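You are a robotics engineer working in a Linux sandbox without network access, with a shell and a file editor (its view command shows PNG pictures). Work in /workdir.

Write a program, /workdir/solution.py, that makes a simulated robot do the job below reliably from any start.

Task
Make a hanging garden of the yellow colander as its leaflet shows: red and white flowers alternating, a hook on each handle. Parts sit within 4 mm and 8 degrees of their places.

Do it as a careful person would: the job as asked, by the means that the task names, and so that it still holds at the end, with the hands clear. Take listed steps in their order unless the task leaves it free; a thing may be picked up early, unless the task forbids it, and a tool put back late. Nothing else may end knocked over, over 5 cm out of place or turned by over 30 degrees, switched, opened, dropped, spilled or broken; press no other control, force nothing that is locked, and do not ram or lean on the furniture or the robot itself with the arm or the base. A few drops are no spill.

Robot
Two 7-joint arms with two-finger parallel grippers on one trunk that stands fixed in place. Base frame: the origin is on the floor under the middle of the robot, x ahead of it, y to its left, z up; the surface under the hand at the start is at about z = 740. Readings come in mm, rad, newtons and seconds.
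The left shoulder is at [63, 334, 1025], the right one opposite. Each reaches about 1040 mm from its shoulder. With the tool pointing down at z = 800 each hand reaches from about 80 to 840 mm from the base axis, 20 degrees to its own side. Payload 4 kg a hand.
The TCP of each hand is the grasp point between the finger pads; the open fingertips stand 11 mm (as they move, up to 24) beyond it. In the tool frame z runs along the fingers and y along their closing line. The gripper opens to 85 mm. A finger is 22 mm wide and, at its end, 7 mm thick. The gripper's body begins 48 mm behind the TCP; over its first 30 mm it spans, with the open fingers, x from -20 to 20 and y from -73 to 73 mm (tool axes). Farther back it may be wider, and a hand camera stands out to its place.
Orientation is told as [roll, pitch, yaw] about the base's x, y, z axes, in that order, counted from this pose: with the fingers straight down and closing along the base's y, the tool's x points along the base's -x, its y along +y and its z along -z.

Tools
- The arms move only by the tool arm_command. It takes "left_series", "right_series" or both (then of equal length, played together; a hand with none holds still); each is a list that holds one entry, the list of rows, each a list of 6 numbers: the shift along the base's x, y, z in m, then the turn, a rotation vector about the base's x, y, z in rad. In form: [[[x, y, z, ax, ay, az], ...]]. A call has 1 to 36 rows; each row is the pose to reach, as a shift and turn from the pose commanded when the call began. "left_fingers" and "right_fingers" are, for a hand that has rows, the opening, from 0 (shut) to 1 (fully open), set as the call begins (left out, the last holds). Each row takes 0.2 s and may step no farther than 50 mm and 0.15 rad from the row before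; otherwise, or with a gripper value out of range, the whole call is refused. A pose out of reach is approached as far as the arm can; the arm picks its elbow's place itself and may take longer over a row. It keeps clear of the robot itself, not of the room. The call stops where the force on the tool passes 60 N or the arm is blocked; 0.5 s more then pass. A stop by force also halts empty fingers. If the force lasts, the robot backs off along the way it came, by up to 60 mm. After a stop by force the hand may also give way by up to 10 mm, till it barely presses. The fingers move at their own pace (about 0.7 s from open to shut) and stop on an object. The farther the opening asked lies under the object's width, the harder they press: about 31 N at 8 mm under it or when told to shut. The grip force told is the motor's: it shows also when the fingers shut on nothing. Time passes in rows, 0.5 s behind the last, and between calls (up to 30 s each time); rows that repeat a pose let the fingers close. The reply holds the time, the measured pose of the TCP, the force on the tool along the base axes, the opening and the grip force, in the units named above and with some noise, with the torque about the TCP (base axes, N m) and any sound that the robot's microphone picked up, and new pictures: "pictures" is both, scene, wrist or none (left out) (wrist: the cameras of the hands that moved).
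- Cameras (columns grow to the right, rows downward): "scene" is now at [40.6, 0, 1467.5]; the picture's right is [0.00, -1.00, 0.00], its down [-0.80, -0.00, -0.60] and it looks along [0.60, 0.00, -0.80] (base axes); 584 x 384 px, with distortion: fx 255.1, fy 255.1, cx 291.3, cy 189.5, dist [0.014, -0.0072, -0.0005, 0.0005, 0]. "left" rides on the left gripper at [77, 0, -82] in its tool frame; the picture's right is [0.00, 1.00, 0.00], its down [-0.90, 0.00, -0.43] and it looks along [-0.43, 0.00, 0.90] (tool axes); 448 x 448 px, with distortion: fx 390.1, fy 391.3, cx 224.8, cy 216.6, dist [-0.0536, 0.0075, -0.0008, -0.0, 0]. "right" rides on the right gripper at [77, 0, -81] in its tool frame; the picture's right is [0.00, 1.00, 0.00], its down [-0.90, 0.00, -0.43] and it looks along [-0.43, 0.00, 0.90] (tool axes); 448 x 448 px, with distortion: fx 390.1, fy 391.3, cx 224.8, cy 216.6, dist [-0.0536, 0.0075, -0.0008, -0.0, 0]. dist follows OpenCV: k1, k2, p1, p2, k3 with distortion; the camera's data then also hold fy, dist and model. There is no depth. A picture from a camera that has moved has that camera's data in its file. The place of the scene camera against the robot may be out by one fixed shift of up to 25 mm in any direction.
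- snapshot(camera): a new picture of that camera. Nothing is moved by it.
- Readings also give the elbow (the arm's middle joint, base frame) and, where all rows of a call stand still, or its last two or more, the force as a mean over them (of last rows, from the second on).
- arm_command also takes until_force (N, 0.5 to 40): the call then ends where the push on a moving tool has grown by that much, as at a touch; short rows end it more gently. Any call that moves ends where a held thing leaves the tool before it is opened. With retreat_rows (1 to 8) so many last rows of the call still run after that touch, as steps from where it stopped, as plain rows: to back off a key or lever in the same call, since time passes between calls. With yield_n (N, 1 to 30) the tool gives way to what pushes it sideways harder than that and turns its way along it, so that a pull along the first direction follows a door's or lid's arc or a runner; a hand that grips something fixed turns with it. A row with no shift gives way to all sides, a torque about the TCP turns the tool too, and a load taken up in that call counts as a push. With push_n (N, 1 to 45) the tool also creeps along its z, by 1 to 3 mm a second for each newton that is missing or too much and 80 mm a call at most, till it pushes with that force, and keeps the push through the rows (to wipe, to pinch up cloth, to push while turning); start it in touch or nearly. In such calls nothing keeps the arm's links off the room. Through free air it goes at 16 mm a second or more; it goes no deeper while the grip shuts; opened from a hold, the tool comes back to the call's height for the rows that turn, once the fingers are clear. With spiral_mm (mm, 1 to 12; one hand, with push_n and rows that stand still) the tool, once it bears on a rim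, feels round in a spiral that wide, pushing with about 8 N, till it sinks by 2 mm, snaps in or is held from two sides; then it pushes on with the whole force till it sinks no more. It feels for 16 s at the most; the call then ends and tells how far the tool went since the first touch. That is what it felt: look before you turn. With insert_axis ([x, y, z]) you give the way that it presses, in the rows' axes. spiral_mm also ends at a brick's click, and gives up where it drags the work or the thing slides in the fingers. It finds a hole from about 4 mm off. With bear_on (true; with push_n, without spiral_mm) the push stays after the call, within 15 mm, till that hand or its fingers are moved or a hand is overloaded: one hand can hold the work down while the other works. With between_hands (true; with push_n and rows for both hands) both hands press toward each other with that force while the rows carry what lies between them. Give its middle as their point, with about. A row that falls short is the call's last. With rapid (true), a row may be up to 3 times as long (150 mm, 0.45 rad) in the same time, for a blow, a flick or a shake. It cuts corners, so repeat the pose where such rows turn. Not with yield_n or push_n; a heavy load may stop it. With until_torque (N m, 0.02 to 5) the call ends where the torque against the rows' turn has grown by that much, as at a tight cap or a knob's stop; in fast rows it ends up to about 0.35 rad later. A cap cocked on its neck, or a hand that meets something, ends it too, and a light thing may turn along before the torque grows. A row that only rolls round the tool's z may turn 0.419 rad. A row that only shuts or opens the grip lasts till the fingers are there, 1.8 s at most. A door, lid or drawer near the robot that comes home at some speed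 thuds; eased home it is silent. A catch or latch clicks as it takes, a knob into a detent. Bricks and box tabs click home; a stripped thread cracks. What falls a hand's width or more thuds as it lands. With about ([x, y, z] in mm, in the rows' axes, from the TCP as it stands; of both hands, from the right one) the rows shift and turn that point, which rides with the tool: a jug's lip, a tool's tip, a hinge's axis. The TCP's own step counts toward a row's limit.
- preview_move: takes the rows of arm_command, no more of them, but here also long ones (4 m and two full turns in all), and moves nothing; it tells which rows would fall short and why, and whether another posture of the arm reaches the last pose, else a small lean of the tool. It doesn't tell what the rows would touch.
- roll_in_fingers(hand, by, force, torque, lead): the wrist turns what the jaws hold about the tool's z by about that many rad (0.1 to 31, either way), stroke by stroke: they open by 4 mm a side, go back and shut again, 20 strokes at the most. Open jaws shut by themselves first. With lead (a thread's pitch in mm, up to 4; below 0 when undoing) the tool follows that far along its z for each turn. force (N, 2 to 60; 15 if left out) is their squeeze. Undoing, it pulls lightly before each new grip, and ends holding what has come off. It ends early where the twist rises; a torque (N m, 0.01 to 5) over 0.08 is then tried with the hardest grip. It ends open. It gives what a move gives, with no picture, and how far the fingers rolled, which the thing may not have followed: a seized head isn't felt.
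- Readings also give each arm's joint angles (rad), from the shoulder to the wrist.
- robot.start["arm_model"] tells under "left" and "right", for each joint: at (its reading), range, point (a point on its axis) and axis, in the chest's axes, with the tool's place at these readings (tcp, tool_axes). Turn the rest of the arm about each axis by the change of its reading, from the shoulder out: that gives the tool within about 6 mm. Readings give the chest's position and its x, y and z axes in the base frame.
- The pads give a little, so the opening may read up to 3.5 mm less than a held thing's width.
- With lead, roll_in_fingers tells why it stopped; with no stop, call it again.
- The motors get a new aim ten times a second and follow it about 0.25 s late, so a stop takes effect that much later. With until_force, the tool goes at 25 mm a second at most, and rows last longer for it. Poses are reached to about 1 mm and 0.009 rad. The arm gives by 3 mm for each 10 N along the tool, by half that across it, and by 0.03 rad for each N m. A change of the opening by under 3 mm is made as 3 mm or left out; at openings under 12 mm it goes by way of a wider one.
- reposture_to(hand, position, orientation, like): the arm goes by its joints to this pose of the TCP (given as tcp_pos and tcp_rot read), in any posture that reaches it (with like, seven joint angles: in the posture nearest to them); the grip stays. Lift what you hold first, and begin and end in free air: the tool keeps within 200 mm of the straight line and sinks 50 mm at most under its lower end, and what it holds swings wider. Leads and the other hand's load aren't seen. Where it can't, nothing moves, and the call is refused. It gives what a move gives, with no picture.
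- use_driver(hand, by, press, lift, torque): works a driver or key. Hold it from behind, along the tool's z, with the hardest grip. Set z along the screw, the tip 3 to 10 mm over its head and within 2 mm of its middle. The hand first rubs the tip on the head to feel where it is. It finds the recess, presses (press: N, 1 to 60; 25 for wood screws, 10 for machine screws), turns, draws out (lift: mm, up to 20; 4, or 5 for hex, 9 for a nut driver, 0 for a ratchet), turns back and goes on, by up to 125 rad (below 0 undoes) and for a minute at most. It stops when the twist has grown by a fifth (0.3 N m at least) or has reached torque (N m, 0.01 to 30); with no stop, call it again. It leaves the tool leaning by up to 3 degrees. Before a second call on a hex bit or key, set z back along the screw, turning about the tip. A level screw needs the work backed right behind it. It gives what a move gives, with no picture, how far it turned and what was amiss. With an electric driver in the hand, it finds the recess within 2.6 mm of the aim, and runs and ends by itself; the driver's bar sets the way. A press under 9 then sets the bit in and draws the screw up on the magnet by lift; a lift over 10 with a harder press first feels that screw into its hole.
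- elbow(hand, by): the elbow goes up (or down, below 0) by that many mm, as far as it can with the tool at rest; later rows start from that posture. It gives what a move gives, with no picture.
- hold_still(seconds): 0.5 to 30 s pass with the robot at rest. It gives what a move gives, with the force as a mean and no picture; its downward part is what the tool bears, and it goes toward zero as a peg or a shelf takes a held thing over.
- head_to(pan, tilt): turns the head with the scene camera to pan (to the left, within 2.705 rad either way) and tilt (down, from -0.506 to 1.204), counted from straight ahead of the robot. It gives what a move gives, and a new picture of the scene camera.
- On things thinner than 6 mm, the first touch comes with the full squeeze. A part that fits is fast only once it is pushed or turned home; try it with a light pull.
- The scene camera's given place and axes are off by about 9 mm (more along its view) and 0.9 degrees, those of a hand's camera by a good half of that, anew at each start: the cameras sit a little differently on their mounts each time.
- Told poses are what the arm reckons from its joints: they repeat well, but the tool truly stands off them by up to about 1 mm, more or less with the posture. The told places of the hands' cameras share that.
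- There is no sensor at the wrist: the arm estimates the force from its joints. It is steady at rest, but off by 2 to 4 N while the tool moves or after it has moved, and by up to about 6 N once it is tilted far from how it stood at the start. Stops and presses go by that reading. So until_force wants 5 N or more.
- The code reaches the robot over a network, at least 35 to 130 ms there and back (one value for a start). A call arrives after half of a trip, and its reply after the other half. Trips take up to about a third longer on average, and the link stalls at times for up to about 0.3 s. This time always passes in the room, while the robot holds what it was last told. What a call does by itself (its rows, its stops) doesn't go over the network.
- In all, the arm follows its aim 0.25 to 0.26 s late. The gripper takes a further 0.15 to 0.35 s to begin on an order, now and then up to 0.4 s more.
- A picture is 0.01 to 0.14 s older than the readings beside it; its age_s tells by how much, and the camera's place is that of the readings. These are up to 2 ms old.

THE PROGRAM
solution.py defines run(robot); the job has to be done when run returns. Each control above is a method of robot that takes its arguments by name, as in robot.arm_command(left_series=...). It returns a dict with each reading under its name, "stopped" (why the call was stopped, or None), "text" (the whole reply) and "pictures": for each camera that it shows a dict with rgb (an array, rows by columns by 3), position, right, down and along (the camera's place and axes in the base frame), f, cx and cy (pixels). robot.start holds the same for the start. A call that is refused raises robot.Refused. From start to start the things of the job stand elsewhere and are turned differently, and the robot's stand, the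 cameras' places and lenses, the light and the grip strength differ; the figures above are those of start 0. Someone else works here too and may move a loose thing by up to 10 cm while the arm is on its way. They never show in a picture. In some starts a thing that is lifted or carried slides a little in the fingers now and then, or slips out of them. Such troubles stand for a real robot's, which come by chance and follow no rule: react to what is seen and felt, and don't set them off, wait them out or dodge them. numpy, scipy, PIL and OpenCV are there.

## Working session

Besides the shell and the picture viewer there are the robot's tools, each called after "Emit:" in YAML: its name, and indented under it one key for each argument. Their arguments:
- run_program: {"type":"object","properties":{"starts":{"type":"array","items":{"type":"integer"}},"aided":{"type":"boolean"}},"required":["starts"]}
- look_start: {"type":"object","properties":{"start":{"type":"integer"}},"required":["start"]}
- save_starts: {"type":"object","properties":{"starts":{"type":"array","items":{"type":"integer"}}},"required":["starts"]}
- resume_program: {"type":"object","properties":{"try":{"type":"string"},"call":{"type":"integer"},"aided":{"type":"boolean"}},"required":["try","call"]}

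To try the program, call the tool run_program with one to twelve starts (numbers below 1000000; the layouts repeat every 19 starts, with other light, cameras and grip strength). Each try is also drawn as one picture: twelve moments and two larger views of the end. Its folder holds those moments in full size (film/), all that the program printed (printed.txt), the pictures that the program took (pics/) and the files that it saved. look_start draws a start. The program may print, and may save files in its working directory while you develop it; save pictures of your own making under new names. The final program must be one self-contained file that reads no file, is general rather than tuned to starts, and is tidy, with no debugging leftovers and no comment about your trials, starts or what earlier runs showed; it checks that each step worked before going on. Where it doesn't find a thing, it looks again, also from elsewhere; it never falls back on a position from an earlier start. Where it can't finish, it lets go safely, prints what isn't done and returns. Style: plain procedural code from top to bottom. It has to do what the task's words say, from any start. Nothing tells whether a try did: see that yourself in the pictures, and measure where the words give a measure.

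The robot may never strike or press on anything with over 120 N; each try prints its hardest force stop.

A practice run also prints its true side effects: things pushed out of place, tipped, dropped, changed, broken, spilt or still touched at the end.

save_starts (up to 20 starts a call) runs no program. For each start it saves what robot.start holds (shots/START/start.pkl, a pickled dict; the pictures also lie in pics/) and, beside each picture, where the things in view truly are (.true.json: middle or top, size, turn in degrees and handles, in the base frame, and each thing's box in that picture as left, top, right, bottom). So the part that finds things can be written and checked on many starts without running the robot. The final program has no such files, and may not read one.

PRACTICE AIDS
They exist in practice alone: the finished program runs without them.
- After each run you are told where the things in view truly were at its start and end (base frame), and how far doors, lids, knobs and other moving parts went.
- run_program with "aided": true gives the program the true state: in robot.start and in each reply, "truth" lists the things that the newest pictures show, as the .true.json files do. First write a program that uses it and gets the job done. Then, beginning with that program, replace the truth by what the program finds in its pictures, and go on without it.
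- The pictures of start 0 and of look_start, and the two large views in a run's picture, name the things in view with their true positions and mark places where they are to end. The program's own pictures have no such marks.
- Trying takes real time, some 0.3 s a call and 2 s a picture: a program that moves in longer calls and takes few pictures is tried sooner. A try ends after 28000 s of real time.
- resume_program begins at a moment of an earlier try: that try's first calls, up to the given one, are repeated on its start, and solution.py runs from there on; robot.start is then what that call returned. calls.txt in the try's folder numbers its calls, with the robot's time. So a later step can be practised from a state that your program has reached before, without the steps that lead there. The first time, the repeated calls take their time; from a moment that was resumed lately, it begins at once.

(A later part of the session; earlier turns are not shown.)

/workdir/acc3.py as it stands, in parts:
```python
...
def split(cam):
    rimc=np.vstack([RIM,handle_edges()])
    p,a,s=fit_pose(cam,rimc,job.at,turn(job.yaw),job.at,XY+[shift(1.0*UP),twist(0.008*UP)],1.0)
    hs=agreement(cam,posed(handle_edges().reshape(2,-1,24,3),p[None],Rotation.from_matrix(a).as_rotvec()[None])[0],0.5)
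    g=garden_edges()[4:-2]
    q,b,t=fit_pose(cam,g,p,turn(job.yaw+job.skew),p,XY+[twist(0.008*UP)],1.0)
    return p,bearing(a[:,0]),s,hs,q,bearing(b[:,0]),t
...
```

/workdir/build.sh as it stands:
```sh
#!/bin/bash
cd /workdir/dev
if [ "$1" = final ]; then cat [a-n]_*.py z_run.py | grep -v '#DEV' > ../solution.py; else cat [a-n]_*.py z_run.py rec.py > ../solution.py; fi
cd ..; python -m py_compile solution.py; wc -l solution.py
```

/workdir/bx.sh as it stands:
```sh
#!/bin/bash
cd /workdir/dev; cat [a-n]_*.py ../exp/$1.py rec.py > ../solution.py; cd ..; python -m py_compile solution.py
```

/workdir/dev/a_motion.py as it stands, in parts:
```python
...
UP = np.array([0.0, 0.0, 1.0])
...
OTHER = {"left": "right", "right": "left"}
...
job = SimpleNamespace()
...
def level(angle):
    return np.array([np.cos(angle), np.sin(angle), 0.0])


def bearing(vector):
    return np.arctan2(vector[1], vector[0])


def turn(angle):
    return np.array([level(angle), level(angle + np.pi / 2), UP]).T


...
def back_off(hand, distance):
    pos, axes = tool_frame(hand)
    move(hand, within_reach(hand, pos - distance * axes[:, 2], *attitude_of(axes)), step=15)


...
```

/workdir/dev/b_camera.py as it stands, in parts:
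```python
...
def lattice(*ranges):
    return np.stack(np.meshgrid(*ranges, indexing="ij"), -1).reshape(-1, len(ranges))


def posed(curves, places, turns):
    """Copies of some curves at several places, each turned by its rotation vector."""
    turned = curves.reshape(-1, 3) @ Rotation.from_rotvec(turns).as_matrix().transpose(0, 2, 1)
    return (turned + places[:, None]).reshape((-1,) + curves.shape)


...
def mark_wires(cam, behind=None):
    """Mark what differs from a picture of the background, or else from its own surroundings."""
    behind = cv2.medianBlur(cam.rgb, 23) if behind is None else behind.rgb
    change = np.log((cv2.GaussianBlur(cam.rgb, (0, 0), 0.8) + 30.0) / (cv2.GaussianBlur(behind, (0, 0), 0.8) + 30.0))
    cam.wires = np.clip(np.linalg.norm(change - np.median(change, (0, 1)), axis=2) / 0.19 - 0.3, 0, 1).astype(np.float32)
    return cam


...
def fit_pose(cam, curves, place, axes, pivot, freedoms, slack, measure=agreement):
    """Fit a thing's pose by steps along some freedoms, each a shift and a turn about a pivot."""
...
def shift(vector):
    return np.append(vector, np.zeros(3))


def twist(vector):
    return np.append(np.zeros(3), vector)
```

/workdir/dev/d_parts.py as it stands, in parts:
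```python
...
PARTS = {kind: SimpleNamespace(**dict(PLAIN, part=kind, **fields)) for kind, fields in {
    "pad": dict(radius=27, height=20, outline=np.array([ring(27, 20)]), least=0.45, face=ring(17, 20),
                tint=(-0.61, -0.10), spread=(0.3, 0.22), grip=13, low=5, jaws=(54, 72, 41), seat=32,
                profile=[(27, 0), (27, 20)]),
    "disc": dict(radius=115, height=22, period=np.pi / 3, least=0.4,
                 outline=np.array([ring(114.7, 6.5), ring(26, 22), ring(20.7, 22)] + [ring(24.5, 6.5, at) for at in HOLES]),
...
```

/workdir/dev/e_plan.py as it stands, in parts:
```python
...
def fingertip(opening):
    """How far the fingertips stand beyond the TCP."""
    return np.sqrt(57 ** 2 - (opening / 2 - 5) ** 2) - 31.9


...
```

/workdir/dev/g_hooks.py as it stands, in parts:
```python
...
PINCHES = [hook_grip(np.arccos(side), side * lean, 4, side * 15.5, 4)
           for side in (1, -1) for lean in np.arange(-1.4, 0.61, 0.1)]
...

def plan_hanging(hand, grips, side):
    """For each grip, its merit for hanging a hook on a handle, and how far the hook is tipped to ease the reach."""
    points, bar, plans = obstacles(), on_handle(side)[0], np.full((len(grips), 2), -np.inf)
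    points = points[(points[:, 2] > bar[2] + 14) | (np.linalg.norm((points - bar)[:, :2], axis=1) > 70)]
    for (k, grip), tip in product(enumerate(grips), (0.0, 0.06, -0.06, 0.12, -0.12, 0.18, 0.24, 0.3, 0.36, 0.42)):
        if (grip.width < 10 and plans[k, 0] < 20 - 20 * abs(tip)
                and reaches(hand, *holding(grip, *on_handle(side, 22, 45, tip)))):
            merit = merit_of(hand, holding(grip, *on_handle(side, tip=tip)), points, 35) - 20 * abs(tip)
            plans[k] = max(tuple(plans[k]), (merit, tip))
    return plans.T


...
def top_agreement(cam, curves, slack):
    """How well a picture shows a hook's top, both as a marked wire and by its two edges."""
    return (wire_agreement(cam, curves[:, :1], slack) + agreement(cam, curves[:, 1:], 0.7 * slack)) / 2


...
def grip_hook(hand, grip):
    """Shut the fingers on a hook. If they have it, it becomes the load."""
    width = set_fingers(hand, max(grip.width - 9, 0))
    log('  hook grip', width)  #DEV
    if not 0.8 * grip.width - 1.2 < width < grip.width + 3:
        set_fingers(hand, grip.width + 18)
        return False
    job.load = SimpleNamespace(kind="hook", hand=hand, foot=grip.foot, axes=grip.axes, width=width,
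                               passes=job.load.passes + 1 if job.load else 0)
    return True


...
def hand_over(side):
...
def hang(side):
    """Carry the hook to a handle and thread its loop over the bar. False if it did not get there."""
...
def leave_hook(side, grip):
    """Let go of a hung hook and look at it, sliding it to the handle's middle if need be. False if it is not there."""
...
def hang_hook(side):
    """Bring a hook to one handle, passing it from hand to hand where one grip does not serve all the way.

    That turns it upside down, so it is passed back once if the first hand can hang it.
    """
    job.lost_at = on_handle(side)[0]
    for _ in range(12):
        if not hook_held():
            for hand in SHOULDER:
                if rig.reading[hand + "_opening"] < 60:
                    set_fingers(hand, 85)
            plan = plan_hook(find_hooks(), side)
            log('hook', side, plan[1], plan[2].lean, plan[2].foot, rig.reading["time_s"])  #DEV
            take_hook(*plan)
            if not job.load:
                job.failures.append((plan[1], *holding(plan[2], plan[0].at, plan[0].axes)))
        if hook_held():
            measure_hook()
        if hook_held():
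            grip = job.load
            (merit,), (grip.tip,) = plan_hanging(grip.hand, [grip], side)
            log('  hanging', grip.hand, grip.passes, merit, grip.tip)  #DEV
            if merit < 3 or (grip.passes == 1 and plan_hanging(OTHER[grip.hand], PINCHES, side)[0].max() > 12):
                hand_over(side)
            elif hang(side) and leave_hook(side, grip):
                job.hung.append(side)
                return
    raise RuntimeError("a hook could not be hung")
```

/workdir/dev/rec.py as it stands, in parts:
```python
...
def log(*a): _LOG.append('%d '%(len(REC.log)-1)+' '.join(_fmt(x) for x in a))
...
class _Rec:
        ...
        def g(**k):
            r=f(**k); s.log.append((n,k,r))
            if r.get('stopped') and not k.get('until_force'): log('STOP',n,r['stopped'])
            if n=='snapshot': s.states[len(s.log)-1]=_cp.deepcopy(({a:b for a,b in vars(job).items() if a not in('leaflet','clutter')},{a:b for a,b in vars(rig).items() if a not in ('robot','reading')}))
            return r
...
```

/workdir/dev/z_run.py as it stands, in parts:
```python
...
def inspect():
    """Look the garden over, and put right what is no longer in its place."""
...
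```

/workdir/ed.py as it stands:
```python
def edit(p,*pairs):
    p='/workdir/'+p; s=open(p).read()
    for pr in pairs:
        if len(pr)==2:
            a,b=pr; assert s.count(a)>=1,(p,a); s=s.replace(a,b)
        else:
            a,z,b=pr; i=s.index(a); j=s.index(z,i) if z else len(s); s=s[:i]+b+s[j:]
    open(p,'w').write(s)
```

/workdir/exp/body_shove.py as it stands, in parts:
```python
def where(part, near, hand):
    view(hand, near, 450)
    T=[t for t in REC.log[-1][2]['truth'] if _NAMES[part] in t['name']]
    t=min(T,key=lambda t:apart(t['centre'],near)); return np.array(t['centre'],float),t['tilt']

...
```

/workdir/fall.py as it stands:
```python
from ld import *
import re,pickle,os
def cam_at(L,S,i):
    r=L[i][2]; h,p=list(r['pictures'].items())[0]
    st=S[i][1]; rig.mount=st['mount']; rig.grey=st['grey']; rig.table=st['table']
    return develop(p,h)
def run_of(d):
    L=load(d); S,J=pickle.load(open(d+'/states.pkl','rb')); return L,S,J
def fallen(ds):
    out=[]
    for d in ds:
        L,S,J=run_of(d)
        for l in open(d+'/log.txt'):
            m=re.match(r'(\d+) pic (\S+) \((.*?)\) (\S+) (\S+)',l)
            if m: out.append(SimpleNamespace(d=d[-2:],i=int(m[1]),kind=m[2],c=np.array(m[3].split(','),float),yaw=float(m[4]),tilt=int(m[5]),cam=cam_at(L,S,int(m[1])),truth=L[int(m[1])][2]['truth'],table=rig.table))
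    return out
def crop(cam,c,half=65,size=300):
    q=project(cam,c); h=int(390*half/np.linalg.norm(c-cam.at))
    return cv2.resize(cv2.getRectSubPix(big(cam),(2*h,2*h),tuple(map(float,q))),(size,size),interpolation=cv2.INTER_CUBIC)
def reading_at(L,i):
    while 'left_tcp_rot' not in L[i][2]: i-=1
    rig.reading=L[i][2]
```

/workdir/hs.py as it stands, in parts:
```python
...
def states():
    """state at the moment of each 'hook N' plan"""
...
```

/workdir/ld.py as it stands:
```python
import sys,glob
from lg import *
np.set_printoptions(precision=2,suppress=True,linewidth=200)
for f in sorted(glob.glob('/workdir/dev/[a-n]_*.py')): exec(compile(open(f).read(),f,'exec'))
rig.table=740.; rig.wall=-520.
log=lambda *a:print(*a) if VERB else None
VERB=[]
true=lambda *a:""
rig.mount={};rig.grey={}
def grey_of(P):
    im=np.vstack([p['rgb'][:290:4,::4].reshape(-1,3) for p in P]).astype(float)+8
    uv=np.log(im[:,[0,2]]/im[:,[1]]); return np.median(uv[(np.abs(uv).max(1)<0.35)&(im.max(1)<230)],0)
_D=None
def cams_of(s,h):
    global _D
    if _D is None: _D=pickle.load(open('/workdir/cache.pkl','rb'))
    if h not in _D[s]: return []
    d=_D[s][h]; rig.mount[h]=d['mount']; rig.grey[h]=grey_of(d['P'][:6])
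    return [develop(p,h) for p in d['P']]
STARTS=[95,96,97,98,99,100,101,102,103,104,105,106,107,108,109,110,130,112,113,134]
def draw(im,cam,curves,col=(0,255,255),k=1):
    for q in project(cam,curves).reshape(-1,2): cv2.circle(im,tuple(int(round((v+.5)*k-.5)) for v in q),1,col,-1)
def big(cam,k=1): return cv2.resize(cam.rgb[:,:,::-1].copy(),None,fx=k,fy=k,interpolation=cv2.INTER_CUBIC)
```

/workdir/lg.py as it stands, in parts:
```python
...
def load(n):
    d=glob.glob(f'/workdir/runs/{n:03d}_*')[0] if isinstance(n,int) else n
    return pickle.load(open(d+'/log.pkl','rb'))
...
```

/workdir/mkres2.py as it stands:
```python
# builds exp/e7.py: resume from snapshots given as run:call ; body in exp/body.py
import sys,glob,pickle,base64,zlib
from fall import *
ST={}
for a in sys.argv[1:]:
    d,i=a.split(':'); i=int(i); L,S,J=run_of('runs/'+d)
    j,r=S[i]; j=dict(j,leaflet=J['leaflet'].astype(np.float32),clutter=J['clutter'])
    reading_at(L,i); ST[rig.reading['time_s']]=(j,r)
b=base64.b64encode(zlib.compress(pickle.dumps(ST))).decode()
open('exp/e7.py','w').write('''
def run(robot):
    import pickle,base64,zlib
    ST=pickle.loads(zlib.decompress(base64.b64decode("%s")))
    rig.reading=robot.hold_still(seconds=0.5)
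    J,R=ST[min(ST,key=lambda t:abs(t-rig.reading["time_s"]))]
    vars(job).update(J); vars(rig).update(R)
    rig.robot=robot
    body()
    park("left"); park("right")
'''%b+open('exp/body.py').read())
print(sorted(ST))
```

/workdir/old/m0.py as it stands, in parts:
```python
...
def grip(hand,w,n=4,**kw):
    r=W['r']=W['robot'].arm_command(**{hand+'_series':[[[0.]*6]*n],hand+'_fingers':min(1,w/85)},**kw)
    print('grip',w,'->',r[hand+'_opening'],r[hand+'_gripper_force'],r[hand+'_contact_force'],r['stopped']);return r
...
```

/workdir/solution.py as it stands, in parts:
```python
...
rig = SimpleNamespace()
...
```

View /tmp/a.png

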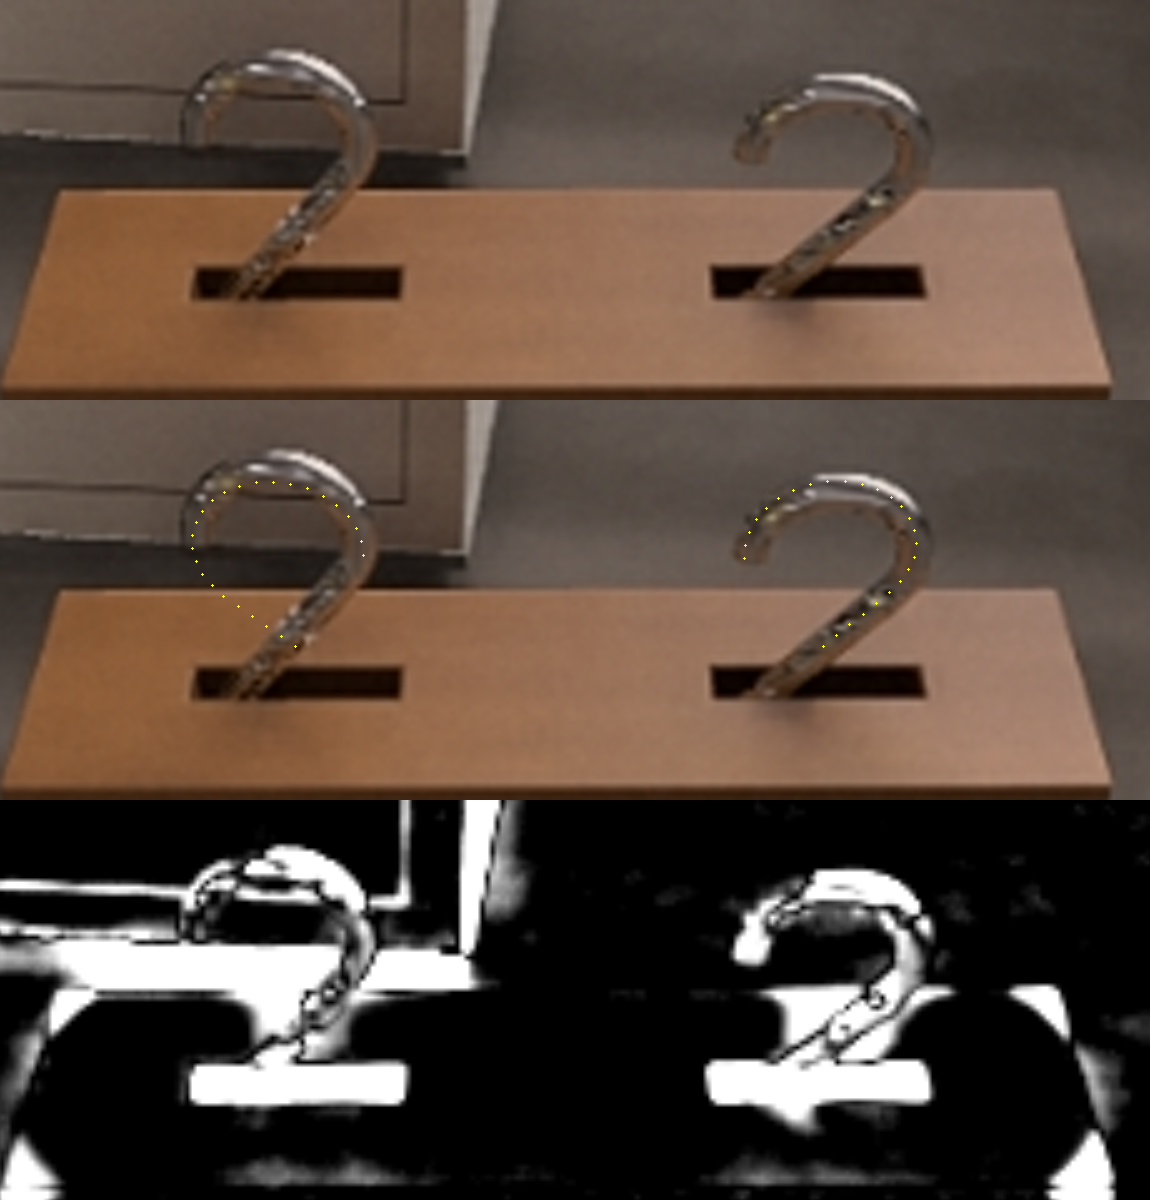

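```bash
cd /workdir; cat > /tmp/slot.py <<'E'
import sys; sys.path.insert(0,'/workdir')
from fall import *
import fall,ld
from multiprocessing import Pool
def ext(radius,n):
    arc = np.array([(radius * np.cos(angle), 0, radius * np.sin(angle)) for angle in np.linspace(-0.1, np.pi + 0.73, 21)])
    return np.vstack([arc, arc[-1] + np.outer(np.arange(1, n+1) / 5, (7.45, 0, -8.33))])
def read(cam,block,TOP,tw):
    out=[];tips=np.arange(-1.2, 1.21, 0.1)
    for pivot in block.at + 15 * UP + np.outer([32.5, -32.5], level(block.yaw)):
        turns = Rotation.from_euler("ZY", lattice([block.yaw, block.yaw + np.pi], tips))
        curves = posed(TOP + 30 * UP, np.tile(pivot, (len(turns), 1)), turns.as_rotvec())
        best, fits = top_agreement(cam, curves, 2.0).reshape(2, -1).argmax(1), []
        for axes in turns.as_matrix().reshape(2, -1, 3, 3)[[0, 1, 0, 1], [*best, len(tips) // 2, len(tips) // 2]]:
            along = level(bearing(axes[:, 0]))
            fits.append(fit_pose(cam, TOP, pivot + 30 * axes[:, 2], axes, pivot,[shift(0.3 * along), twist(tw * along), twist(0.03 * axes[:, 1])], 0.8, top_agreement))
        sc=[f[2]+0.1*f[1][2,2]-0.1 for f in fits]
        out.append((max(sc[0],sc[2]),max(sc[1],sc[3])))
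    return out
def one(d):
    try:
        idx=sorted({int(l.split()[0]) for l in open(d+'/log.txt') if '  slot' in l})
        if not idx: return []
        L,S,J=run_of(d); R=[]
        for i in idx[:2]:
            cam=mark_wires(cam_at(L,S,i)); blk=S[i][0]['block']
            place, axes, score = fit_pose(cam, PARTS["block"].outline, blk.at, turn(blk.yaw), blk.at,[shift((2, 0, 0)), shift((0, 2, 0)), twist(0.02 * UP)], 1.8)
            blk.at,blk.yaw=place,bearing(axes[:,0])
            V=[read(cam,blk,np.array([ext(r,n) for r in (10,8,12)]),tw) for n,tw in ((5,.02),(5,.04),(8,.02),(8,.04))]
            for k in (0,1): R.append((d,i,k,[v[k] for v in V]))
        return R
    except Exception as e: return []
if __name__=='__main__':
    ds=[os.path.dirname(p) for p in sorted(glob.glob('runs/*/states.pkl'))]
    print(len(ds), os.cpu_count())
    R=sum(Pool(4).map(one,ds),[])
    pickle.dump(R,open('/tmp/slot.pkl','wb'))
    A=np.array([r[3] for r in R]); sign=np.sign((A[:,:,0]-A[:,:,1]).sum(1)); full=A.max(2).mean(1)>0.22
    print(len(R),full.sum())
    m=(A[:,:,0]-A[:,:,1])*sign[:,None]
    print('margin',np.percentile(m[full],[0,2,5,10,50],axis=0).round(3)); print('score',np.percentile(A.max(2)[full],[0,2,5,10,50],axis=0).round(3))
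    print('empty',np.percentile(A.max(2)[~full],[50,90,98,100],axis=0).round(3))
    for i in np.argsort(np.where(full,m.min(1),9))[:10]: print(R[i][:3],m[i].round(2),A[i].max(1).round(2))
E
timeout 550 python /tmp/slot.py
```

```text
142 2
254 197
margin [[-0.01 -0.01  0.02  0.02]
 [ 0.04  0.04  0.06  0.07]
 [ 0.06  0.06  0.07  0.08]
 [ 0.07  0.08  0.09  0.1 ]
 [ 0.14  0.15  0.15  0.17]]
score [[0.21 0.21 0.24 0.24]
 [0.26 0.29 0.26 0.3 ]
 [0.3  0.34 0.31 0.33]
 [0.36 0.38 0.35 0.38]
 [0.47 0.52 0.46 0.49]]
empty [[0.07 0.08 0.15 0.15]
 [0.16 0.17 0.2  0.21]
 [0.19 0.21 0.23 0.23]
 [0.2  0.21 0.23 0.27]]
('runs/072_start157', 660, 0) [-0.01 -0.01  0.03  0.03] [0.29 0.31 0.29 0.31]
('runs/029_start0', 33, 1) [0.06 0.07 0.02 0.02] [0.42 0.42 0.39 0.39]
('runs/046_start65', 542, 0) [0.03 0.04 0.06 0.07] [0.41 0.48 0.38 0.45]
('runs/034_start41', 688, 1) [0.03 0.04 0.07 0.07] [0.34 0.34 0.34 0.34]
('runs/034_start41', 583, 1) [0.04 0.04 0.09 0.09] [0.36 0.36 0.36 0.36]
('runs/033_start32', 521, 0) [0.05 0.04 0.06 0.06] [0.38 0.41 0.35 0.38]
('runs/050_start65', 69, 0) [0.05 0.05 0.06 0.07] [0.45 0.51 0.41 0.46]
('runs/033_start19', 548, 1) [0.05 0.05 0.06 0.06] [0.37 0.37 0.35 0.35]
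('runs/034_start45', 606, 0) [0.05 0.06 0.07 0.08] [0.41 0.49 0.39 0.46]
('runs/046_start65', 542, 1) [0.06 0.05 0.08 0.08] [0.33 0.33 0.32 0.32]
```

```bash
cd /workdir; python - <<'E'
from ed import edit
edit('dev/g_hooks.py',
('''def plan_hanging(hand, grips, side):''','''def eye_is_free(grip):
    """Whether a grip leaves the way into the held loop open for a handle's bar."""
    return grip.width < 10 and (fingertip(grip.width) * UP - grip.foot) @ grip.axes[:, 0] < 7


def plan_hanging(hand, grips, side):'''),
('''        if (grip.width < 10 and plans[k, 0] < 20 - 20 * abs(tip)''','''        if (eye_is_free(grip) and plans[k, 0] < 20 - 20 * abs(tip)'''),
('''                               passes=job.load.passes + 1 if job.load else 0)''','''                               misses=0, passes=job.load.passes + 1 if job.load else 0)'''),
('''            if merit < 3 or (grip.passes == 1 and plan_hanging(OTHER[grip.hand], PINCHES, side)[0].max() > 12):
                hand_over(side)
            elif hang(side) and leave_hook(side, grip):
                job.hung.append(side)
                return
''','''            pass_back = grip.passes % 2 and plan_hanging(OTHER[grip.hand], PINCHES, side)[0].max() > 12
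            if merit < 3 or grip.misses > 1 or pass_back:
                hand_over(side)
            elif hang(side) and leave_hook(side, grip):
                job.hung.append(side)
                return
            grip.misses += 1
'''))
E
sed -n '/^def hang_hook/,$p' dev/g_hooks.py; python - <<'E'
from fall import *
print([round(float((fingertip(g.width)*UP-g.foot)@g.axes[:,0]),1) for g in PINCHES[:21]])
print([round(float((fingertip(g.width)*UP-g.foot)@(g.axes@turn(np.pi))[:,0]),1) for g in PINCHES[:21]])
E
grep -h "hanging" runs/*/log.txt | awk '{print $4}' | sort | uniq -c
```

```text
def hang_hook(side):
    """Bring a hook to one handle, passing it from hand to hand where one grip does not serve all the way.

    That turns it upside down, so it is passed back once if the first hand can hang it.
    """
    job.lost_at = on_handle(side)[0]
    for _ in range(12):
        if not hook_held():
            for hand in SHOULDER:
                if rig.reading[hand + "_opening"] < 60:
                    set_fingers(hand, 85)
            plan = plan_hook(find_hooks(), side)
            log('hook', side, plan[1], plan[2].lean, plan[2].foot, rig.reading["time_s"])  #DEV
            take_hook(*plan)
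            if not job.load:
                job.failures.append((plan[1], *holding(plan[2], plan[0].at, plan[0].axes)))
        if hook_held():
            measure_hook()
        if hook_held():
            grip = job.load
            (merit,), (grip.tip,) = plan_hanging(grip.hand, [grip], side)
            log('  hanging', grip.hand, grip.passes, merit, grip.tip)  #DEV
            pass_back = grip.passes % 2 and plan_hanging(OTHER[grip.hand], PINCHES, side)[0].max() > 12
            if merit < 3 or grip.misses > 1 or pass_back:
                hand_over(side)
            elif hang(side) and leave_hook(side, grip):
                job.hung.append(side)
                return
            grip.misses += 1
    raise RuntimeError("a hook could not be hung")
[-6.6, -8.0, -9.3, -10.6, -11.7, -12.8, -13.7, -14.4, -15.1, -15.5, -15.8, -16.0, -16.0, -15.8, -15.5, -15.0, -14.4, -13.6, -12.7, -11.7, -10.5]
[6.6, 8.0, 9.3, 10.6, 11.7, 12.8, 13.7, 14.4, 15.1, 15.5, 15.8, 16.0, 16.0, 15.8, 15.5, 15.0, 14.4, 13.6, 12.7, 11.7, 10.5]
     18 0
      4 1
      3 2
```

```bash
cd /workdir; python - <<'E'
from ed import edit
edit('dev/g_hooks.py',
('''@ grip.axes[:, 0] < 7''','''@ grip.axes[:, 0] < 1'''),
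('''pass_back = grip.passes % 2 and''','''pass_back = grip.passes == 1 and'''),
('''    """Whether a grip leaves the way into the held loop open for a handle's bar."""''',
 '''    """Whether a grip pinches the back of the loop, and so leaves the way in open for a handle's bar."""'''),
('''    That turns it upside down, so it is passed back once if the first hand can hang it.
''','''    That turns it upside down, so it is passed back once if the first hand can hang it. A grip in which it
    fails twice to go on is changed in the same way.
'''))
E
cat > exp/body.py <<'E'
def body():
    back_off('left', 90)
    for side in (0, 1):
        hang_hook(side); log('X hung', side)
    inspect()
E
python mkres2.py 072_start157:690; ./bx.sh e7; grep -n "^69[0-9] \|^68[0-9] " runs/072_start157/calls.txt; python - <<'E'
from fall import *
L,S,J=run_of('runs/072_start157')
for i in range(686,693): print(i,L[i][0],L[i][2].get('time_s'))
E
```

```text
[1218.8]
680:680 1199.7 s arm_command
681:681 1200.5 s arm_command
682:682 1203.7 s reposture_to
683:683 1205.9 s reposture_to
684:684 1208.0 s reposture_to
685:685 1211.7 s reposture_to
686:686 1214.7 s reposture_to
687:687 1216.5 s arm_command
688:688 1216.7 s snapshot
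689:689 1218.8 s arm_command
690:690 1218.9 s snapshot
691:691 1221.3 s arm_command
692:692 1224.2 s reposture_to
693:693 1227.2 s reposture_to
694:694 1229.3 s reposture_to
695:695 1231.7 s reposture_to
696:696 1234.1 s reposture_to
697:697 1238.7 s reposture_to
698:698 1242.4 s reposture_to
699:699 1243.9 s arm_command
686 reposture_to 1214.7
687 arm_command 1216.5
688 snapshot None
689 arm_command 1218.8
690 snapshot None
691 arm_command 1221.3
692 reposture_to 1224.2
```

Emit:
resume_program:
  try: "072_start157"
  call: 690

```text
start 157: the program ran to its end; ended at 1310 s after 46 calls; force stops 0; side effects: cp hook0 is still touched; picture: runs/073_start157/film.png
truly, at the start (base frame, mm): yellow colander middle [421.0, -19.0, 805.0], turned -3.0 degrees; blue cup stopper middle [681.0, 296.0, 756.0], turned -110.0 degrees; cork pot disc middle [504.0, 354.0, 751.0], turned 5.0 degrees; clay watering cup middle [624.0, 157.0, 780.0], turned 135.0 degrees; round drain pad middle [865.0, 215.0, 750.0], turned 43.0 degrees; white flower plug middle [647.0, -284.0, 788.0], turned -68.0 degrees; red flower plug middle [601.0, -386.0, 788.0], turned -35.0 degrees; little clay pot middle [519.0, -333.0, 767.0], turned -79.0 degrees; white flower plug middle [489.0, -438.0, 788.0], turned 178.0 degrees; little clay pot middle [913.0, -345.0, 767.0], turned 95.0 degrees; red flower plug middle [666.0, -494.0, 788.0], turned 70.0 degrees; little clay pot middle [601.0, -201.0, 767.0], turned -111.0 degrees; large steel hook middle [756.0, -259.0, 770.0], turned -86.0 degrees; little clay pot middle [747.0, -144.0, 767.0], turned -108.0 degrees; red flower plug middle [779.0, -477.0, 788.0], turned -54.0 degrees; little clay pot middle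 [420.0, -264.0, 767.0], turned -166.0 degrees
truly, at the end (base frame, mm): yellow colander middle [421.0, -19.0, 805.0], turned -3.0 degrees; blue cup stopper middle [420.0, -17.0, 911.0], turned -149.0 degrees; cork pot disc middle [420.0, -18.0, 875.0], turned -63.0 degrees; clay watering cup middle [421.0, -18.0, 864.0], turned 115.0 degrees; white flower plug middle [418.0, -95.0, 882.0], turned 1.0 degrees; red flower plug middle [352.0, -55.0, 882.0], turned 74.0 degrees; little clay pot middle [417.0, -95.0, 857.0], turned 32.0 degrees; white flower plug middle [355.0, 23.0, 882.0], turned 169.0 degrees; little clay pot middle [352.0, -54.0, 857.0], turned 16.0 degrees; red flower plug middle [486.0, -60.0, 882.0], turned 24.0 degrees; little clay pot middle [355.0, 24.0, 857.0], turned -128.0 degrees; large steel hook middle [480.0, -152.0, 1078.0], turned 106.0 degrees; little clay pot middle [424.0, 60.0, 857.0], turned -156.0 degrees; red flower plug middle [424.0, 60.0, 882.0], turned 85.0 degrees; little clay pot middle [486.0, -59.0, 857.0], turned 130.0 degrees; little clay pot middle [489.0, 17.0, 857.0], turned 90.0 degrees
Traceback (most recent call last):
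  File "solution.py", line 2013, in run
    try: _run(REC)
         ~~~~^^^^^
  File "solution.py", line 1970, in run
    body()
    ~~~~^^
  File "solution.py", line 1975, in body
    hang_hook(side); log('X hung', side)
    ~~~~~~~~~^^^^^^
  File "solution.py", line 1960, in hang_hook
    grip.misses += 1
    ^^^^^^^^^^^
AttributeError: 'types.SimpleNamespace' object has no attribute 'misses'. Did you mean: 'passes'?
```

```bash
cd /workdir; cat > exp/body.py <<'E'
def body():
    job.load.misses=0
    back_off('left', 90)
    for side in (0, 1):
        hang_hook(side); log('X hung', side)
    inspect()
E
python mkres2.py 072_start157:690; ./bx.sh e7; grep -n "job.load = \|job.load, " dev/*.py | cut -c1-170
```

```text
[1218.8]
dev/f_job.py:106:    job.load = SimpleNamespace(kind=thing.kind, hand=hand, foot=(place - pos) @ tool * (1, 0, 1), axes=tool.T @ axes,
dev/f_job.py:119:    load, part = job.load, PARTS[job.load.kind].part
dev/f_job.py:124:        job.load = None
dev/f_job.py:131:    job.load = None
dev/f_job.py:232:        job.load = SimpleNamespace(kind=part, hand=hand, foot=(body[:, 2].min() - pos[2]) * tool[2], axes=tool.T, width=14,
dev/g_hooks.py:168:    job.load = SimpleNamespace(kind="hook", hand=hand, foot=grip.foot, axes=grip.axes, width=width,
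dev/g_hooks.py:200:        job.load, job.lost_at = None, tool_frame(job.load.hand)[0]
dev/g_hooks.py:212:    load, points = job.load, obstacles()
dev/g_hooks.py:232:    load, ((pos, *attitude), looking) = job.load, plan_showing()
dev/g_hooks.py:256:    load, taker, points = job.load, OTHER[job.load.hand], obstacles()
dev/g_hooks.py:319:    load, hand = job.load, job.load.hand
dev/g_hooks.py:342:    job.load = None
dev/z_run.py:42:    job.skew, job.load, job.block = 0.0, None, None
```

Emit:
resume_program:
  try: "072_start157"
  call: 690

```text
start 157: the program ran to its end; ended at 1601 s after 191 calls; force stops 0; side effects: none; picture: runs/074_start157/film.png
truly, at the start (base frame, mm): yellow colander middle [421.0, -19.0, 805.0], turned -3.0 degrees; blue cup stopper middle [681.0, 296.0, 756.0], turned -110.0 degrees; cork pot disc middle [504.0, 354.0, 751.0], turned 5.0 degrees; clay watering cup middle [624.0, 157.0, 780.0], turned 135.0 degrees; round drain pad middle [865.0, 215.0, 750.0], turned 43.0 degrees; white flower plug middle [647.0, -284.0, 788.0], turned -68.0 degrees; red flower plug middle [601.0, -386.0, 788.0], turned -35.0 degrees; little clay pot middle [519.0, -333.0, 767.0], turned -79.0 degrees; white flower plug middle [489.0, -438.0, 788.0], turned 178.0 degrees; little clay pot middle [913.0, -345.0, 767.0], turned 95.0 degrees; red flower plug middle [666.0, -494.0, 788.0], turned 70.0 degrees; little clay pot middle [601.0, -201.0, 767.0], turned -111.0 degrees; large steel hook middle [756.0, -259.0, 770.0], turned -86.0 degrees; little clay pot middle [747.0, -144.0, 767.0], turned -108.0 degrees; red flower plug middle [779.0, -477.0, 788.0], turned -54.0 degrees; little clay pot middle [420.0,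 -264.0, 767.0], turned -166.0 degrees
truly, at the end (base frame, mm): yellow colander middle [421.0, -19.0, 805.0], turned -3.0 degrees; blue cup stopper middle [420.0, -17.0, 911.0], turned -149.0 degrees; cork pot disc middle [420.0, -18.0, 875.0], turned -63.0 degrees; clay watering cup middle [421.0, -18.0, 864.0], turned 115.0 degrees; white flower plug middle [418.0, -95.0, 882.0], turned 1.0 degrees; red flower plug middle [352.0, -55.0, 882.0], turned 74.0 degrees; little clay pot middle [417.0, -95.0, 857.0], turned 32.0 degrees; white flower plug middle [355.0, 23.0, 882.0], turned 169.0 degrees; little clay pot middle [352.0, -54.0, 857.0], turned 16.0 degrees; red flower plug middle [486.0, -60.0, 882.0], turned 24.0 degrees; little clay pot middle [355.0, 24.0, 857.0], turned -128.0 degrees; large steel hook middle [284.0, -12.0, 845.0], turned 177.0 degrees; little clay pot middle [424.0, 60.0, 857.0], turned -156.0 degrees; red flower plug middle [424.0, 60.0, 882.0], turned 85.0 degrees; little clay pot middle [486.0, -59.0, 857.0], turned 130.0 degrees; little clay pot middle [489.0, 17.0, 857.0], turned 90.0 degrees
Traceback (most recent call last):
  File "solution.py", line 2014, in run
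    try: _run(REC)
         ~~~~^^^^^
  File "solution.py", line 1970, in run
    body()
    ~~~~^^
  File "solution.py", line 1977, in body
    inspect()
    ^^^^^^^
NameError: name 'inspect' is not defined. Did you mean: 'suspects'? Or did you forget to import 'inspect'?
```

```bash
cd /workdir; ls -d runs/07*; cut -c1-200 runs/074_start157/log.txt; ./build.sh final; python lint.py 125
```

```text
runs/070_start144
runs/070_start145
runs/070_start146
runs/070_start148
runs/070_start149
runs/070_start150
runs/070_start151
runs/070_start152
runs/070_start153
runs/070_start154
runs/070_start155
runs/070_start162
runs/071_start156
runs/071_start157
runs/071_start158
runs/071_start159
runs/071_start160
runs/071_start161
runs/071_start163
runs/071_start165
runs/071_start166
runs/071_start168
runs/071_start171
runs/071_start174
runs/072_start157
runs/072_start163
runs/073_start157
runs/074_start157
2   showing [460.6 -237.7 1096.8] (0.00, 0.20) ([480.0 -166.3 1069.1], -1.57, 1.45)
20   shown [1.7 0.0 2.2] [8.4 0.0 179.8] (0.45, 0.66) 
21   hanging right 0 -inf -inf
21 hand over 2.07 0.00 [15.5 0.0 21.0] ([480.0 252.2 1060.6], -1.57, 1.63) ([480.0 184.0 1061.6], 1.57, 1.60)
39   met [0.8 0.5 1.1] [0.3 0.7 -0.5] None
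41   hook grip 4.00
41   both (2.70, 3.40, -0.50) (0.90, 4.30, 2.60)
44   showing [460.6 202.3 1096.8] (-0.00, 0.20) ([480.0 130.8 1069.1], 1.57, 1.45)
64   shown [0.9 -0.0 1.2] [-0.0 3.8 -0.0] (0.54, 0.38) 
65   hanging left 1 24.02 0.00
65 hand over 1.99 0.00 [15.5 0.0 21.0] ([480.0 220.9 1097.1], 1.57, -1.50) ([480.0 151.3 1063.6], 1.57, 1.58)
85   met [0.0 0.1 0.3] [0.5 -0.1 0.4] None
87   hook grip 4.00
87   both (1.00, 1.20, -0.20) (0.80, 2.90, 1.90)
90   showing [460.6 -237.7 1096.8] (0.00, 0.20) ([480.0 -166.3 1069.1], -1.57, 1.45)
110   shown [0.5 0.0 0.9] [-0.0 3.2 -0.0] (0.58, 0.36) 
111   hanging right 2 23.94 0.00
119   handle [0.0 1.2 0.0] 0.56 
123   handle [-0.1 -0.2 0.0] 0.74 
125   in None (-1.00, 0.60, 0.50)
126   in None (-1.70, 1.10, -0.10)
127   in None (-1.40, 0.30, 1.10)
133   handle [-0.1 -0.1 0.0] 0.70 
133   hung [-0.0 0.6 0.0] 0.47 
133 X hung 0
138   block right 1.30 [0.3 0.5 0.0] 0.72
138   slot [-21.8 2.8 19.0] -0.88 (0.14, 0.13, 0.03, 0.03) 
138   slot [0.5 0.5 30.0] -0.00 (0.44, 0.30, 0.44, 0.30) 
138 hook 1 right -0.00 [-15.5 0.0 21.0] 1505.10
139 REFUSED right ([642.3 -298.4 939.5], 0.08, 0.40) (0.02, 0.73, -0.00, 2.40, 0.05, -1.29, 0.00) [0.0 0.5 0.0 1.7 -0.0 0.6 0.0] it found no way there; nothing moved
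144   close [-1.3 -0.9 0.0] 0.69
149   lift [-0.1 0.1 0.0] None
151   hook grip 4.00
152   showing [488.6 -236.9 1104.0] (0.00, 0.30) ([480.0 -165.5 1069.1], -1.57, 1.45)
167   shown [-1.3 0.0 1.4] [0.0 -1.1 -0.0] (0.60, 0.40) 
168   hanging right 0 24.84 0.00
176   handle [0.8 -3.3 0.0] 0.48 
180   handle [-2.4 -2.6 0.0] 0.21 
182   in None (-0.50, 0.40, 0.60)
183   in None (0.40, 0.80, 0.50)
184   in None (-1.20, 0.50, 0.40)
190   handle [-1.7 0.3 0.0] 0.54 
190   hung [0.0 0.6 0.0] 0.49 
190 X hung 1
1969 solution.py
long []
```

```bash
cd /workdir; cp solution.py final_075.py; rm -rf dev_bak_075; cp -r dev dev_bak_075; cat meas.py; cat mh.py; python mh.py /tmp/h.png 071_start156 071_start158 071_start159 071_start160 071_start161 071_start165 071_start166 071_start168 071_start171 071_start174
```

```text
import numpy as np,sys
def meas(n,c,yaw,stop,disc,cup,hook,pts):
    c=np.array(c); H=np.array([c+77.5*np.array([np.cos(a),np.sin(a)]) for a in np.radians(yaw+30+60*np.arange(6))])
    e=max(np.linalg.norm(H-p,axis=1).min() for p in np.array(pts).reshape(-1,2))
    mid=max(np.linalg.norm(np.array(p)-c) for p in (stop,disc,cup))
    hk=''
    if hook:
        v=np.array(hook)-c; u=np.array([np.cos(np.radians(yaw)),np.sin(np.radians(yaw))]); hk='hook r %.1f side %.1f'%(abs(v@u),v[0]*u[1]-v[1]*u[0])
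    print(n,'pots/flowers %.1f'%e,'centre parts %.1f'%mid,hk)
import glob,sys,os
from PIL import Image, ImageDraw
runs=sys.argv[2:]
W=224
tiles=[]
for r in runs:
    ps=sorted(glob.glob('runs/%s/pics/*.png'%r), key=lambda p:int(os.path.basename(p).split('_')[0]))[-2:]
    for p in ps:
        im=Image.open(p).convert('RGB').crop((144,136,304,296)).resize((W,W),Image.LANCZOS)
        ImageDraw.Draw(im).text((2,2),r[-2:]+' '+os.path.basename(p)[:-4],fill=(255,255,0))
        tiles.append(im)
n=6
M=Image.new('RGB',(n*W,((len(tiles)+n-1)//n)*W))
for i,t in enumerate(tiles): M.paste(t,((i%n)*W,(i//n)*W))
M.save(sys.argv[1])
```

View /tmp/h.png

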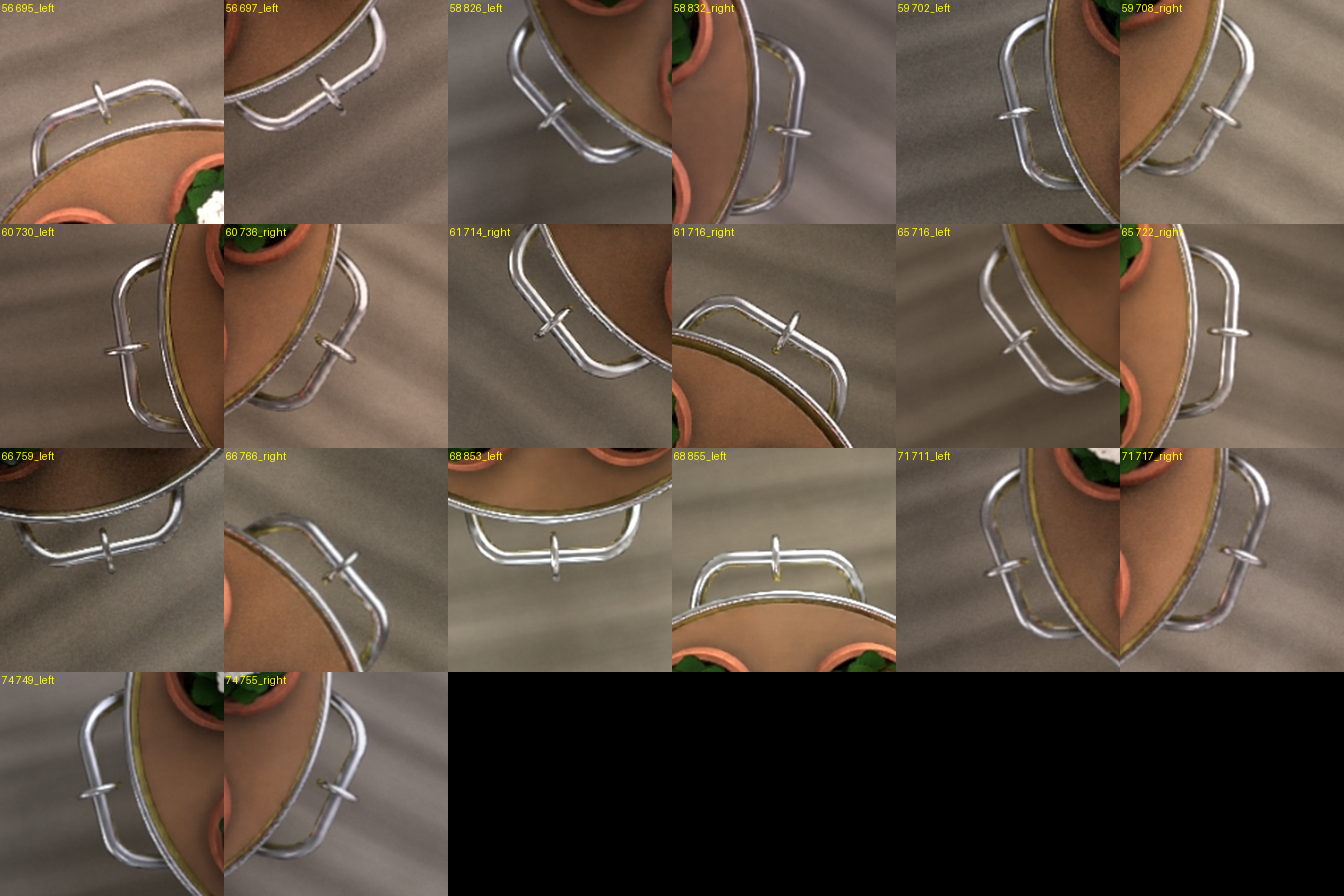

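```bash
cd /workdir; ./build.sh; cat >> solution.py <<'E'
_run2=run
class _Cast:
    def __init__(s,robot):
        s._r=robot; s.start=robot.start; s.Refused=robot.Refused
        k=int(robot.start['left_tcp_pos'][0])%2
        s.g=dict(zip(('left','right')[::1 if k else -1],((0.64,1,1.27),(1.22,0.95,0.68))))
    def __getattr__(s,n):
        f=getattr(s._r,n)
        def g(**k):
            r=f(**k)
            for c,p in (r.get('pictures') or {}).items():
                if c in s.g: p['rgb']=np.clip(p['rgb']*np.array(s.g[c]),0,255).astype(np.uint8)
            return r
        return g
def run(robot):
    c=_Cast(robot); print(c.g); _run2(c); print(rig.grey)
E
python -m py_compile solution.py
```

```text
2058 solution.py
```

Emit:
run_program:
  starts: [156,159,161]

```text
start 156: the program ran to its end; ended at 1095 s after 667 calls; force stops 0; side effects: none; picture: runs/075_start156/film.png
truly, at the start (base frame, mm): yellow colander middle [503.0, 137.0, 805.0], turned -179.0 degrees; cork pot disc middle [482.0, 464.0, 751.0], turned 137.0 degrees; clay watering cup middle [895.0, 424.0, 780.0], turned 179.0 degrees; round drain pad middle [737.0, 362.0, 750.0], turned -17.0 degrees; white flower plug middle [725.0, -355.0, 788.0], turned -50.0 degrees; red flower plug middle [556.0, -187.0, 788.0], turned -177.0 degrees; little clay pot middle [433.0, -306.0, 767.0], turned -142.0 degrees; white flower plug middle [537.0, -299.0, 788.0], turned -84.0 degrees; little clay pot middle [526.0, -416.0, 767.0], turned -167.0 degrees; red flower plug middle [676.0, -83.0, 788.0], turned -119.0 degrees; little clay pot middle [644.0, -219.0, 767.0], turned -94.0 degrees; large steel hook middle [758.0, -135.0, 770.0], turned -95.0 degrees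; little clay pot middle [716.0, 44.0, 767.0], turned 17.0 degrees; red flower plug middle [872.0, -149.0, 788.0], turned 175.0 degrees; little clay pot middle [620.0, -321.0, 767.0], turned 151.0 degrees; little clay pot middle [535.0, -76.0, 767.0], turned -98.0 degrees
truly, at the end (base frame, mm): yellow colander middle [503.0, 137.0, 805.0], turned -179.0 degrees; blue cup stopper middle [505.0, 138.0, 911.0], turned 88.0 degrees; cork pot disc middle [505.0, 137.0, 875.0], turned 122.0 degrees; clay watering cup middle [505.0, 137.0, 864.0], turned -170.0 degrees; white flower plug middle [502.0, 214.0, 882.0], turned -18.0 degrees; red flower plug middle [437.0, 172.0, 882.0], turned 154.0 degrees; little clay pot middle [439.0, 96.0, 857.0], turned -34.0 degrees; white flower plug middle [572.0, 100.0, 882.0], turned 16.0 degrees; little clay pot middle [436.0, 172.0, 857.0], turned -164.0 degrees; red flower plug middle [570.0, 178.0, 882.0], turned -108.0 degrees; little clay pot middle [572.0, 99.0, 857.0], turned -147.0 degrees; large steel hook middle [366.0, 134.0, 845.0], turned -178.0 degrees; little clay pot middle [569.0, 177.0, 857.0], turned 47.0 degrees; red flower plug middle [507.0, 60.0, 882.0], turned -115.0 degrees; little clay pot middle [507.0, 60.0, 857.0], turned -130.0 degrees; little clay pot middle [502.0, 215.0, 857.0], turned -143.0 degrees
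{'right': (0.64, 1, 1.27), 'left': (1.22, 0.95, 0.68)}
The hanging garden is finished.
{'left': array([ 0.39086631, -0.42159449]), 'right': array([-0.34662461,  0.1166369 ])}

start 159: the program ran to its end; ended at 1308 s after 744 calls; force stops 0; side effects: none; picture: runs/075_start159/film.png
truly, at the start (base frame, mm): yellow colander middle [547.0, 55.0, 805.0], turned -93.0 degrees; cork pot disc middle [490.0, 434.0, 751.0], turned -114.0 degrees; clay watering cup middle [768.0, 336.0, 780.0], turned 55.0 degrees; round drain pad middle [819.0, 502.0, 750.0], turned -61.0 degrees; white flower plug middle [565.0, -351.0, 788.0], turned 18.0 degrees; red flower plug middle [388.0, -291.0, 788.0], turned -176.0 degrees; little clay pot middle [372.0, -155.0, 767.0], turned 156.0 degrees; white flower plug middle [665.0, -511.0, 788.0], turned -90.0 degrees; little clay pot middle [740.0, 22.0, 767.0], turned 65.0 degrees; red flower plug middle [627.0, -256.0, 788.0], turned -140.0 degrees; little clay pot middle [822.0, -319.0, 767.0], turned 43.0 degrees; large steel hook middle [731.0, -266.0, 770.0], turned -104.0 degrees; little clay pot middle [613.0, -162.0, 767.0], turned 91.0 degrees; red flower plug middle [407.0, -452.0, 788.0], turned 122.0 degrees; little clay pot middle [738.0, -147.0, 767.0], turned -103.0 degrees; little clay pot middle [528.0, -175.0, 767.0], turned 152.0 degrees
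truly, at the end (base frame, mm): yellow colander middle [547.0, 55.0, 805.0], turned -93.0 degrees; blue cup stopper middle [549.0, 56.0, 911.0], turned -117.0 degrees; cork pot disc middle [548.0, 55.0, 875.0], turned -153.0 degrees; clay watering cup middle [548.0, 54.0, 864.0], turned 25.0 degrees; white flower plug middle [471.0, 58.0, 882.0], turned -4.0 degrees; red flower plug middle [506.0, -10.0, 882.0], turned -165.0 degrees; little clay pot middle [511.0, 123.0, 857.0], turned -104.0 degrees; white flower plug middle [590.0, 121.0, 882.0], turned -64.0 degrees; little clay pot middle [506.0, -10.0, 857.0], turned 33.0 degrees; red flower plug middle [512.0, 123.0, 882.0], turned -159.0 degrees; little clay pot middle [584.0, -15.0, 857.0], turned 167.0 degrees; large steel hook middle [555.0, 192.0, 845.0], turned 82.0 degrees; little clay pot middle [470.0, 58.0, 857.0], turned 43.0 degrees; red flower plug middle [625.0, 52.0, 882.0], turned 101.0 degrees; little clay pot middle [590.0, 121.0, 857.0], turned -14.0 degrees; little clay pot middle [624.0, 51.0, 857.0], turned 114.0 degrees
{'left': (0.64, 1, 1.27), 'right': (1.22, 0.95, 0.68)}
Stopped: no hook was found within reach
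Not in place: 1 hook
{'left': array([-0.33647224,  0.13465689]), 'right': array([ 0.34409616, -0.44731222])}

start 161: the program ran to its end; ended at 1204 s after 754 calls; force stops 0; side effects: none; picture: runs/075_start161/film.png
truly, at the start (base frame, mm): yellow colander middle [510.0, -134.0, 805.0], turned 165.0 degrees; blue cup stopper middle [884.0, 152.0, 756.0], turned 153.0 degrees; cork pot disc middle [478.0, 231.0, 751.0], turned -65.0 degrees; clay watering cup middle [828.0, 325.0, 780.0], turned -173.0 degrees; round drain pad middle [707.0, 273.0, 750.0], turned -86.0 degrees; white flower plug middle [694.0, -576.0, 788.0], turned -95.0 degrees; red flower plug middle [497.0, -471.0, 788.0], turned -44.0 degrees; little clay pot middle [837.0, -508.0, 767.0], turned -78.0 degrees; white flower plug middle [592.0, -560.0, 788.0], turned -80.0 degrees; little clay pot middle [639.0, -341.0, 767.0], turned 96.0 degrees; red flower plug middle [416.0, -600.0, 788.0], turned -135.0 degrees; little clay pot middle [387.0, -356.0, 767.0], turned 15.0 degrees; large steel hook middle [734.0, -361.0, 770.0], turned -94.0 degrees; little clay pot middle [726.0, -685.0, 767.0], turned -120.0 degrees; red flower plug middle [688.0, -503.0, 788.0], turned -87.0 degrees; little clay pot middle [607.0, -433.0, 767.0], turned 42.0 degrees
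truly, at the end (base frame, mm): yellow colander middle [510.0, -134.0, 805.0], turned 165.0 degrees; blue cup stopper middle [510.0, -135.0, 911.0], turned 164.0 degrees; cork pot disc middle [511.0, -134.0, 875.0], turned -75.0 degrees; clay watering cup middle [511.0, -134.0, 864.0], turned 138.0 degrees; white flower plug middle [457.0, -79.0, 882.0], turned -37.0 degrees; red flower plug middle [532.0, -59.0, 882.0], turned 97.0 degrees; little clay pot middle [437.0, -154.0, 857.0], turned -10.0 degrees; white flower plug middle [491.0, -209.0, 882.0], turned 67.0 degrees; little clay pot middle [490.0, -209.0, 857.0], turned 106.0 degrees; red flower plug middle [565.0, -189.0, 882.0], turned 24.0 degrees; little clay pot middle [457.0, -79.0, 857.0], turned -20.0 degrees; little clay pot middle [531.0, -59.0, 857.0], turned 0.0 degrees; red flower plug middle [437.0, -153.0, 882.0], turned -57.0 degrees; little clay pot middle [585.0, -115.0, 857.0], turned 72.0 degrees; little clay pot middle [565.0, -189.0, 857.0], turned 119.0 degrees; white flower plug middle [586.0, -115.0, 882.0], turned 169.0 degrees
{'left': (0.64, 1, 1.27), 'right': (1.22, 0.95, 0.68)}
The hanging garden is finished.
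{'left': array([-0.28768207,  0.06136895]), 'right': array([ 0.34070654, -0.44055643])}
```

```bash
cd /workdir; cp final_075.py solution.py; ls -d runs/07[5-9]*
```

```text
runs/075_start156
runs/075_start159
runs/075_start161
```

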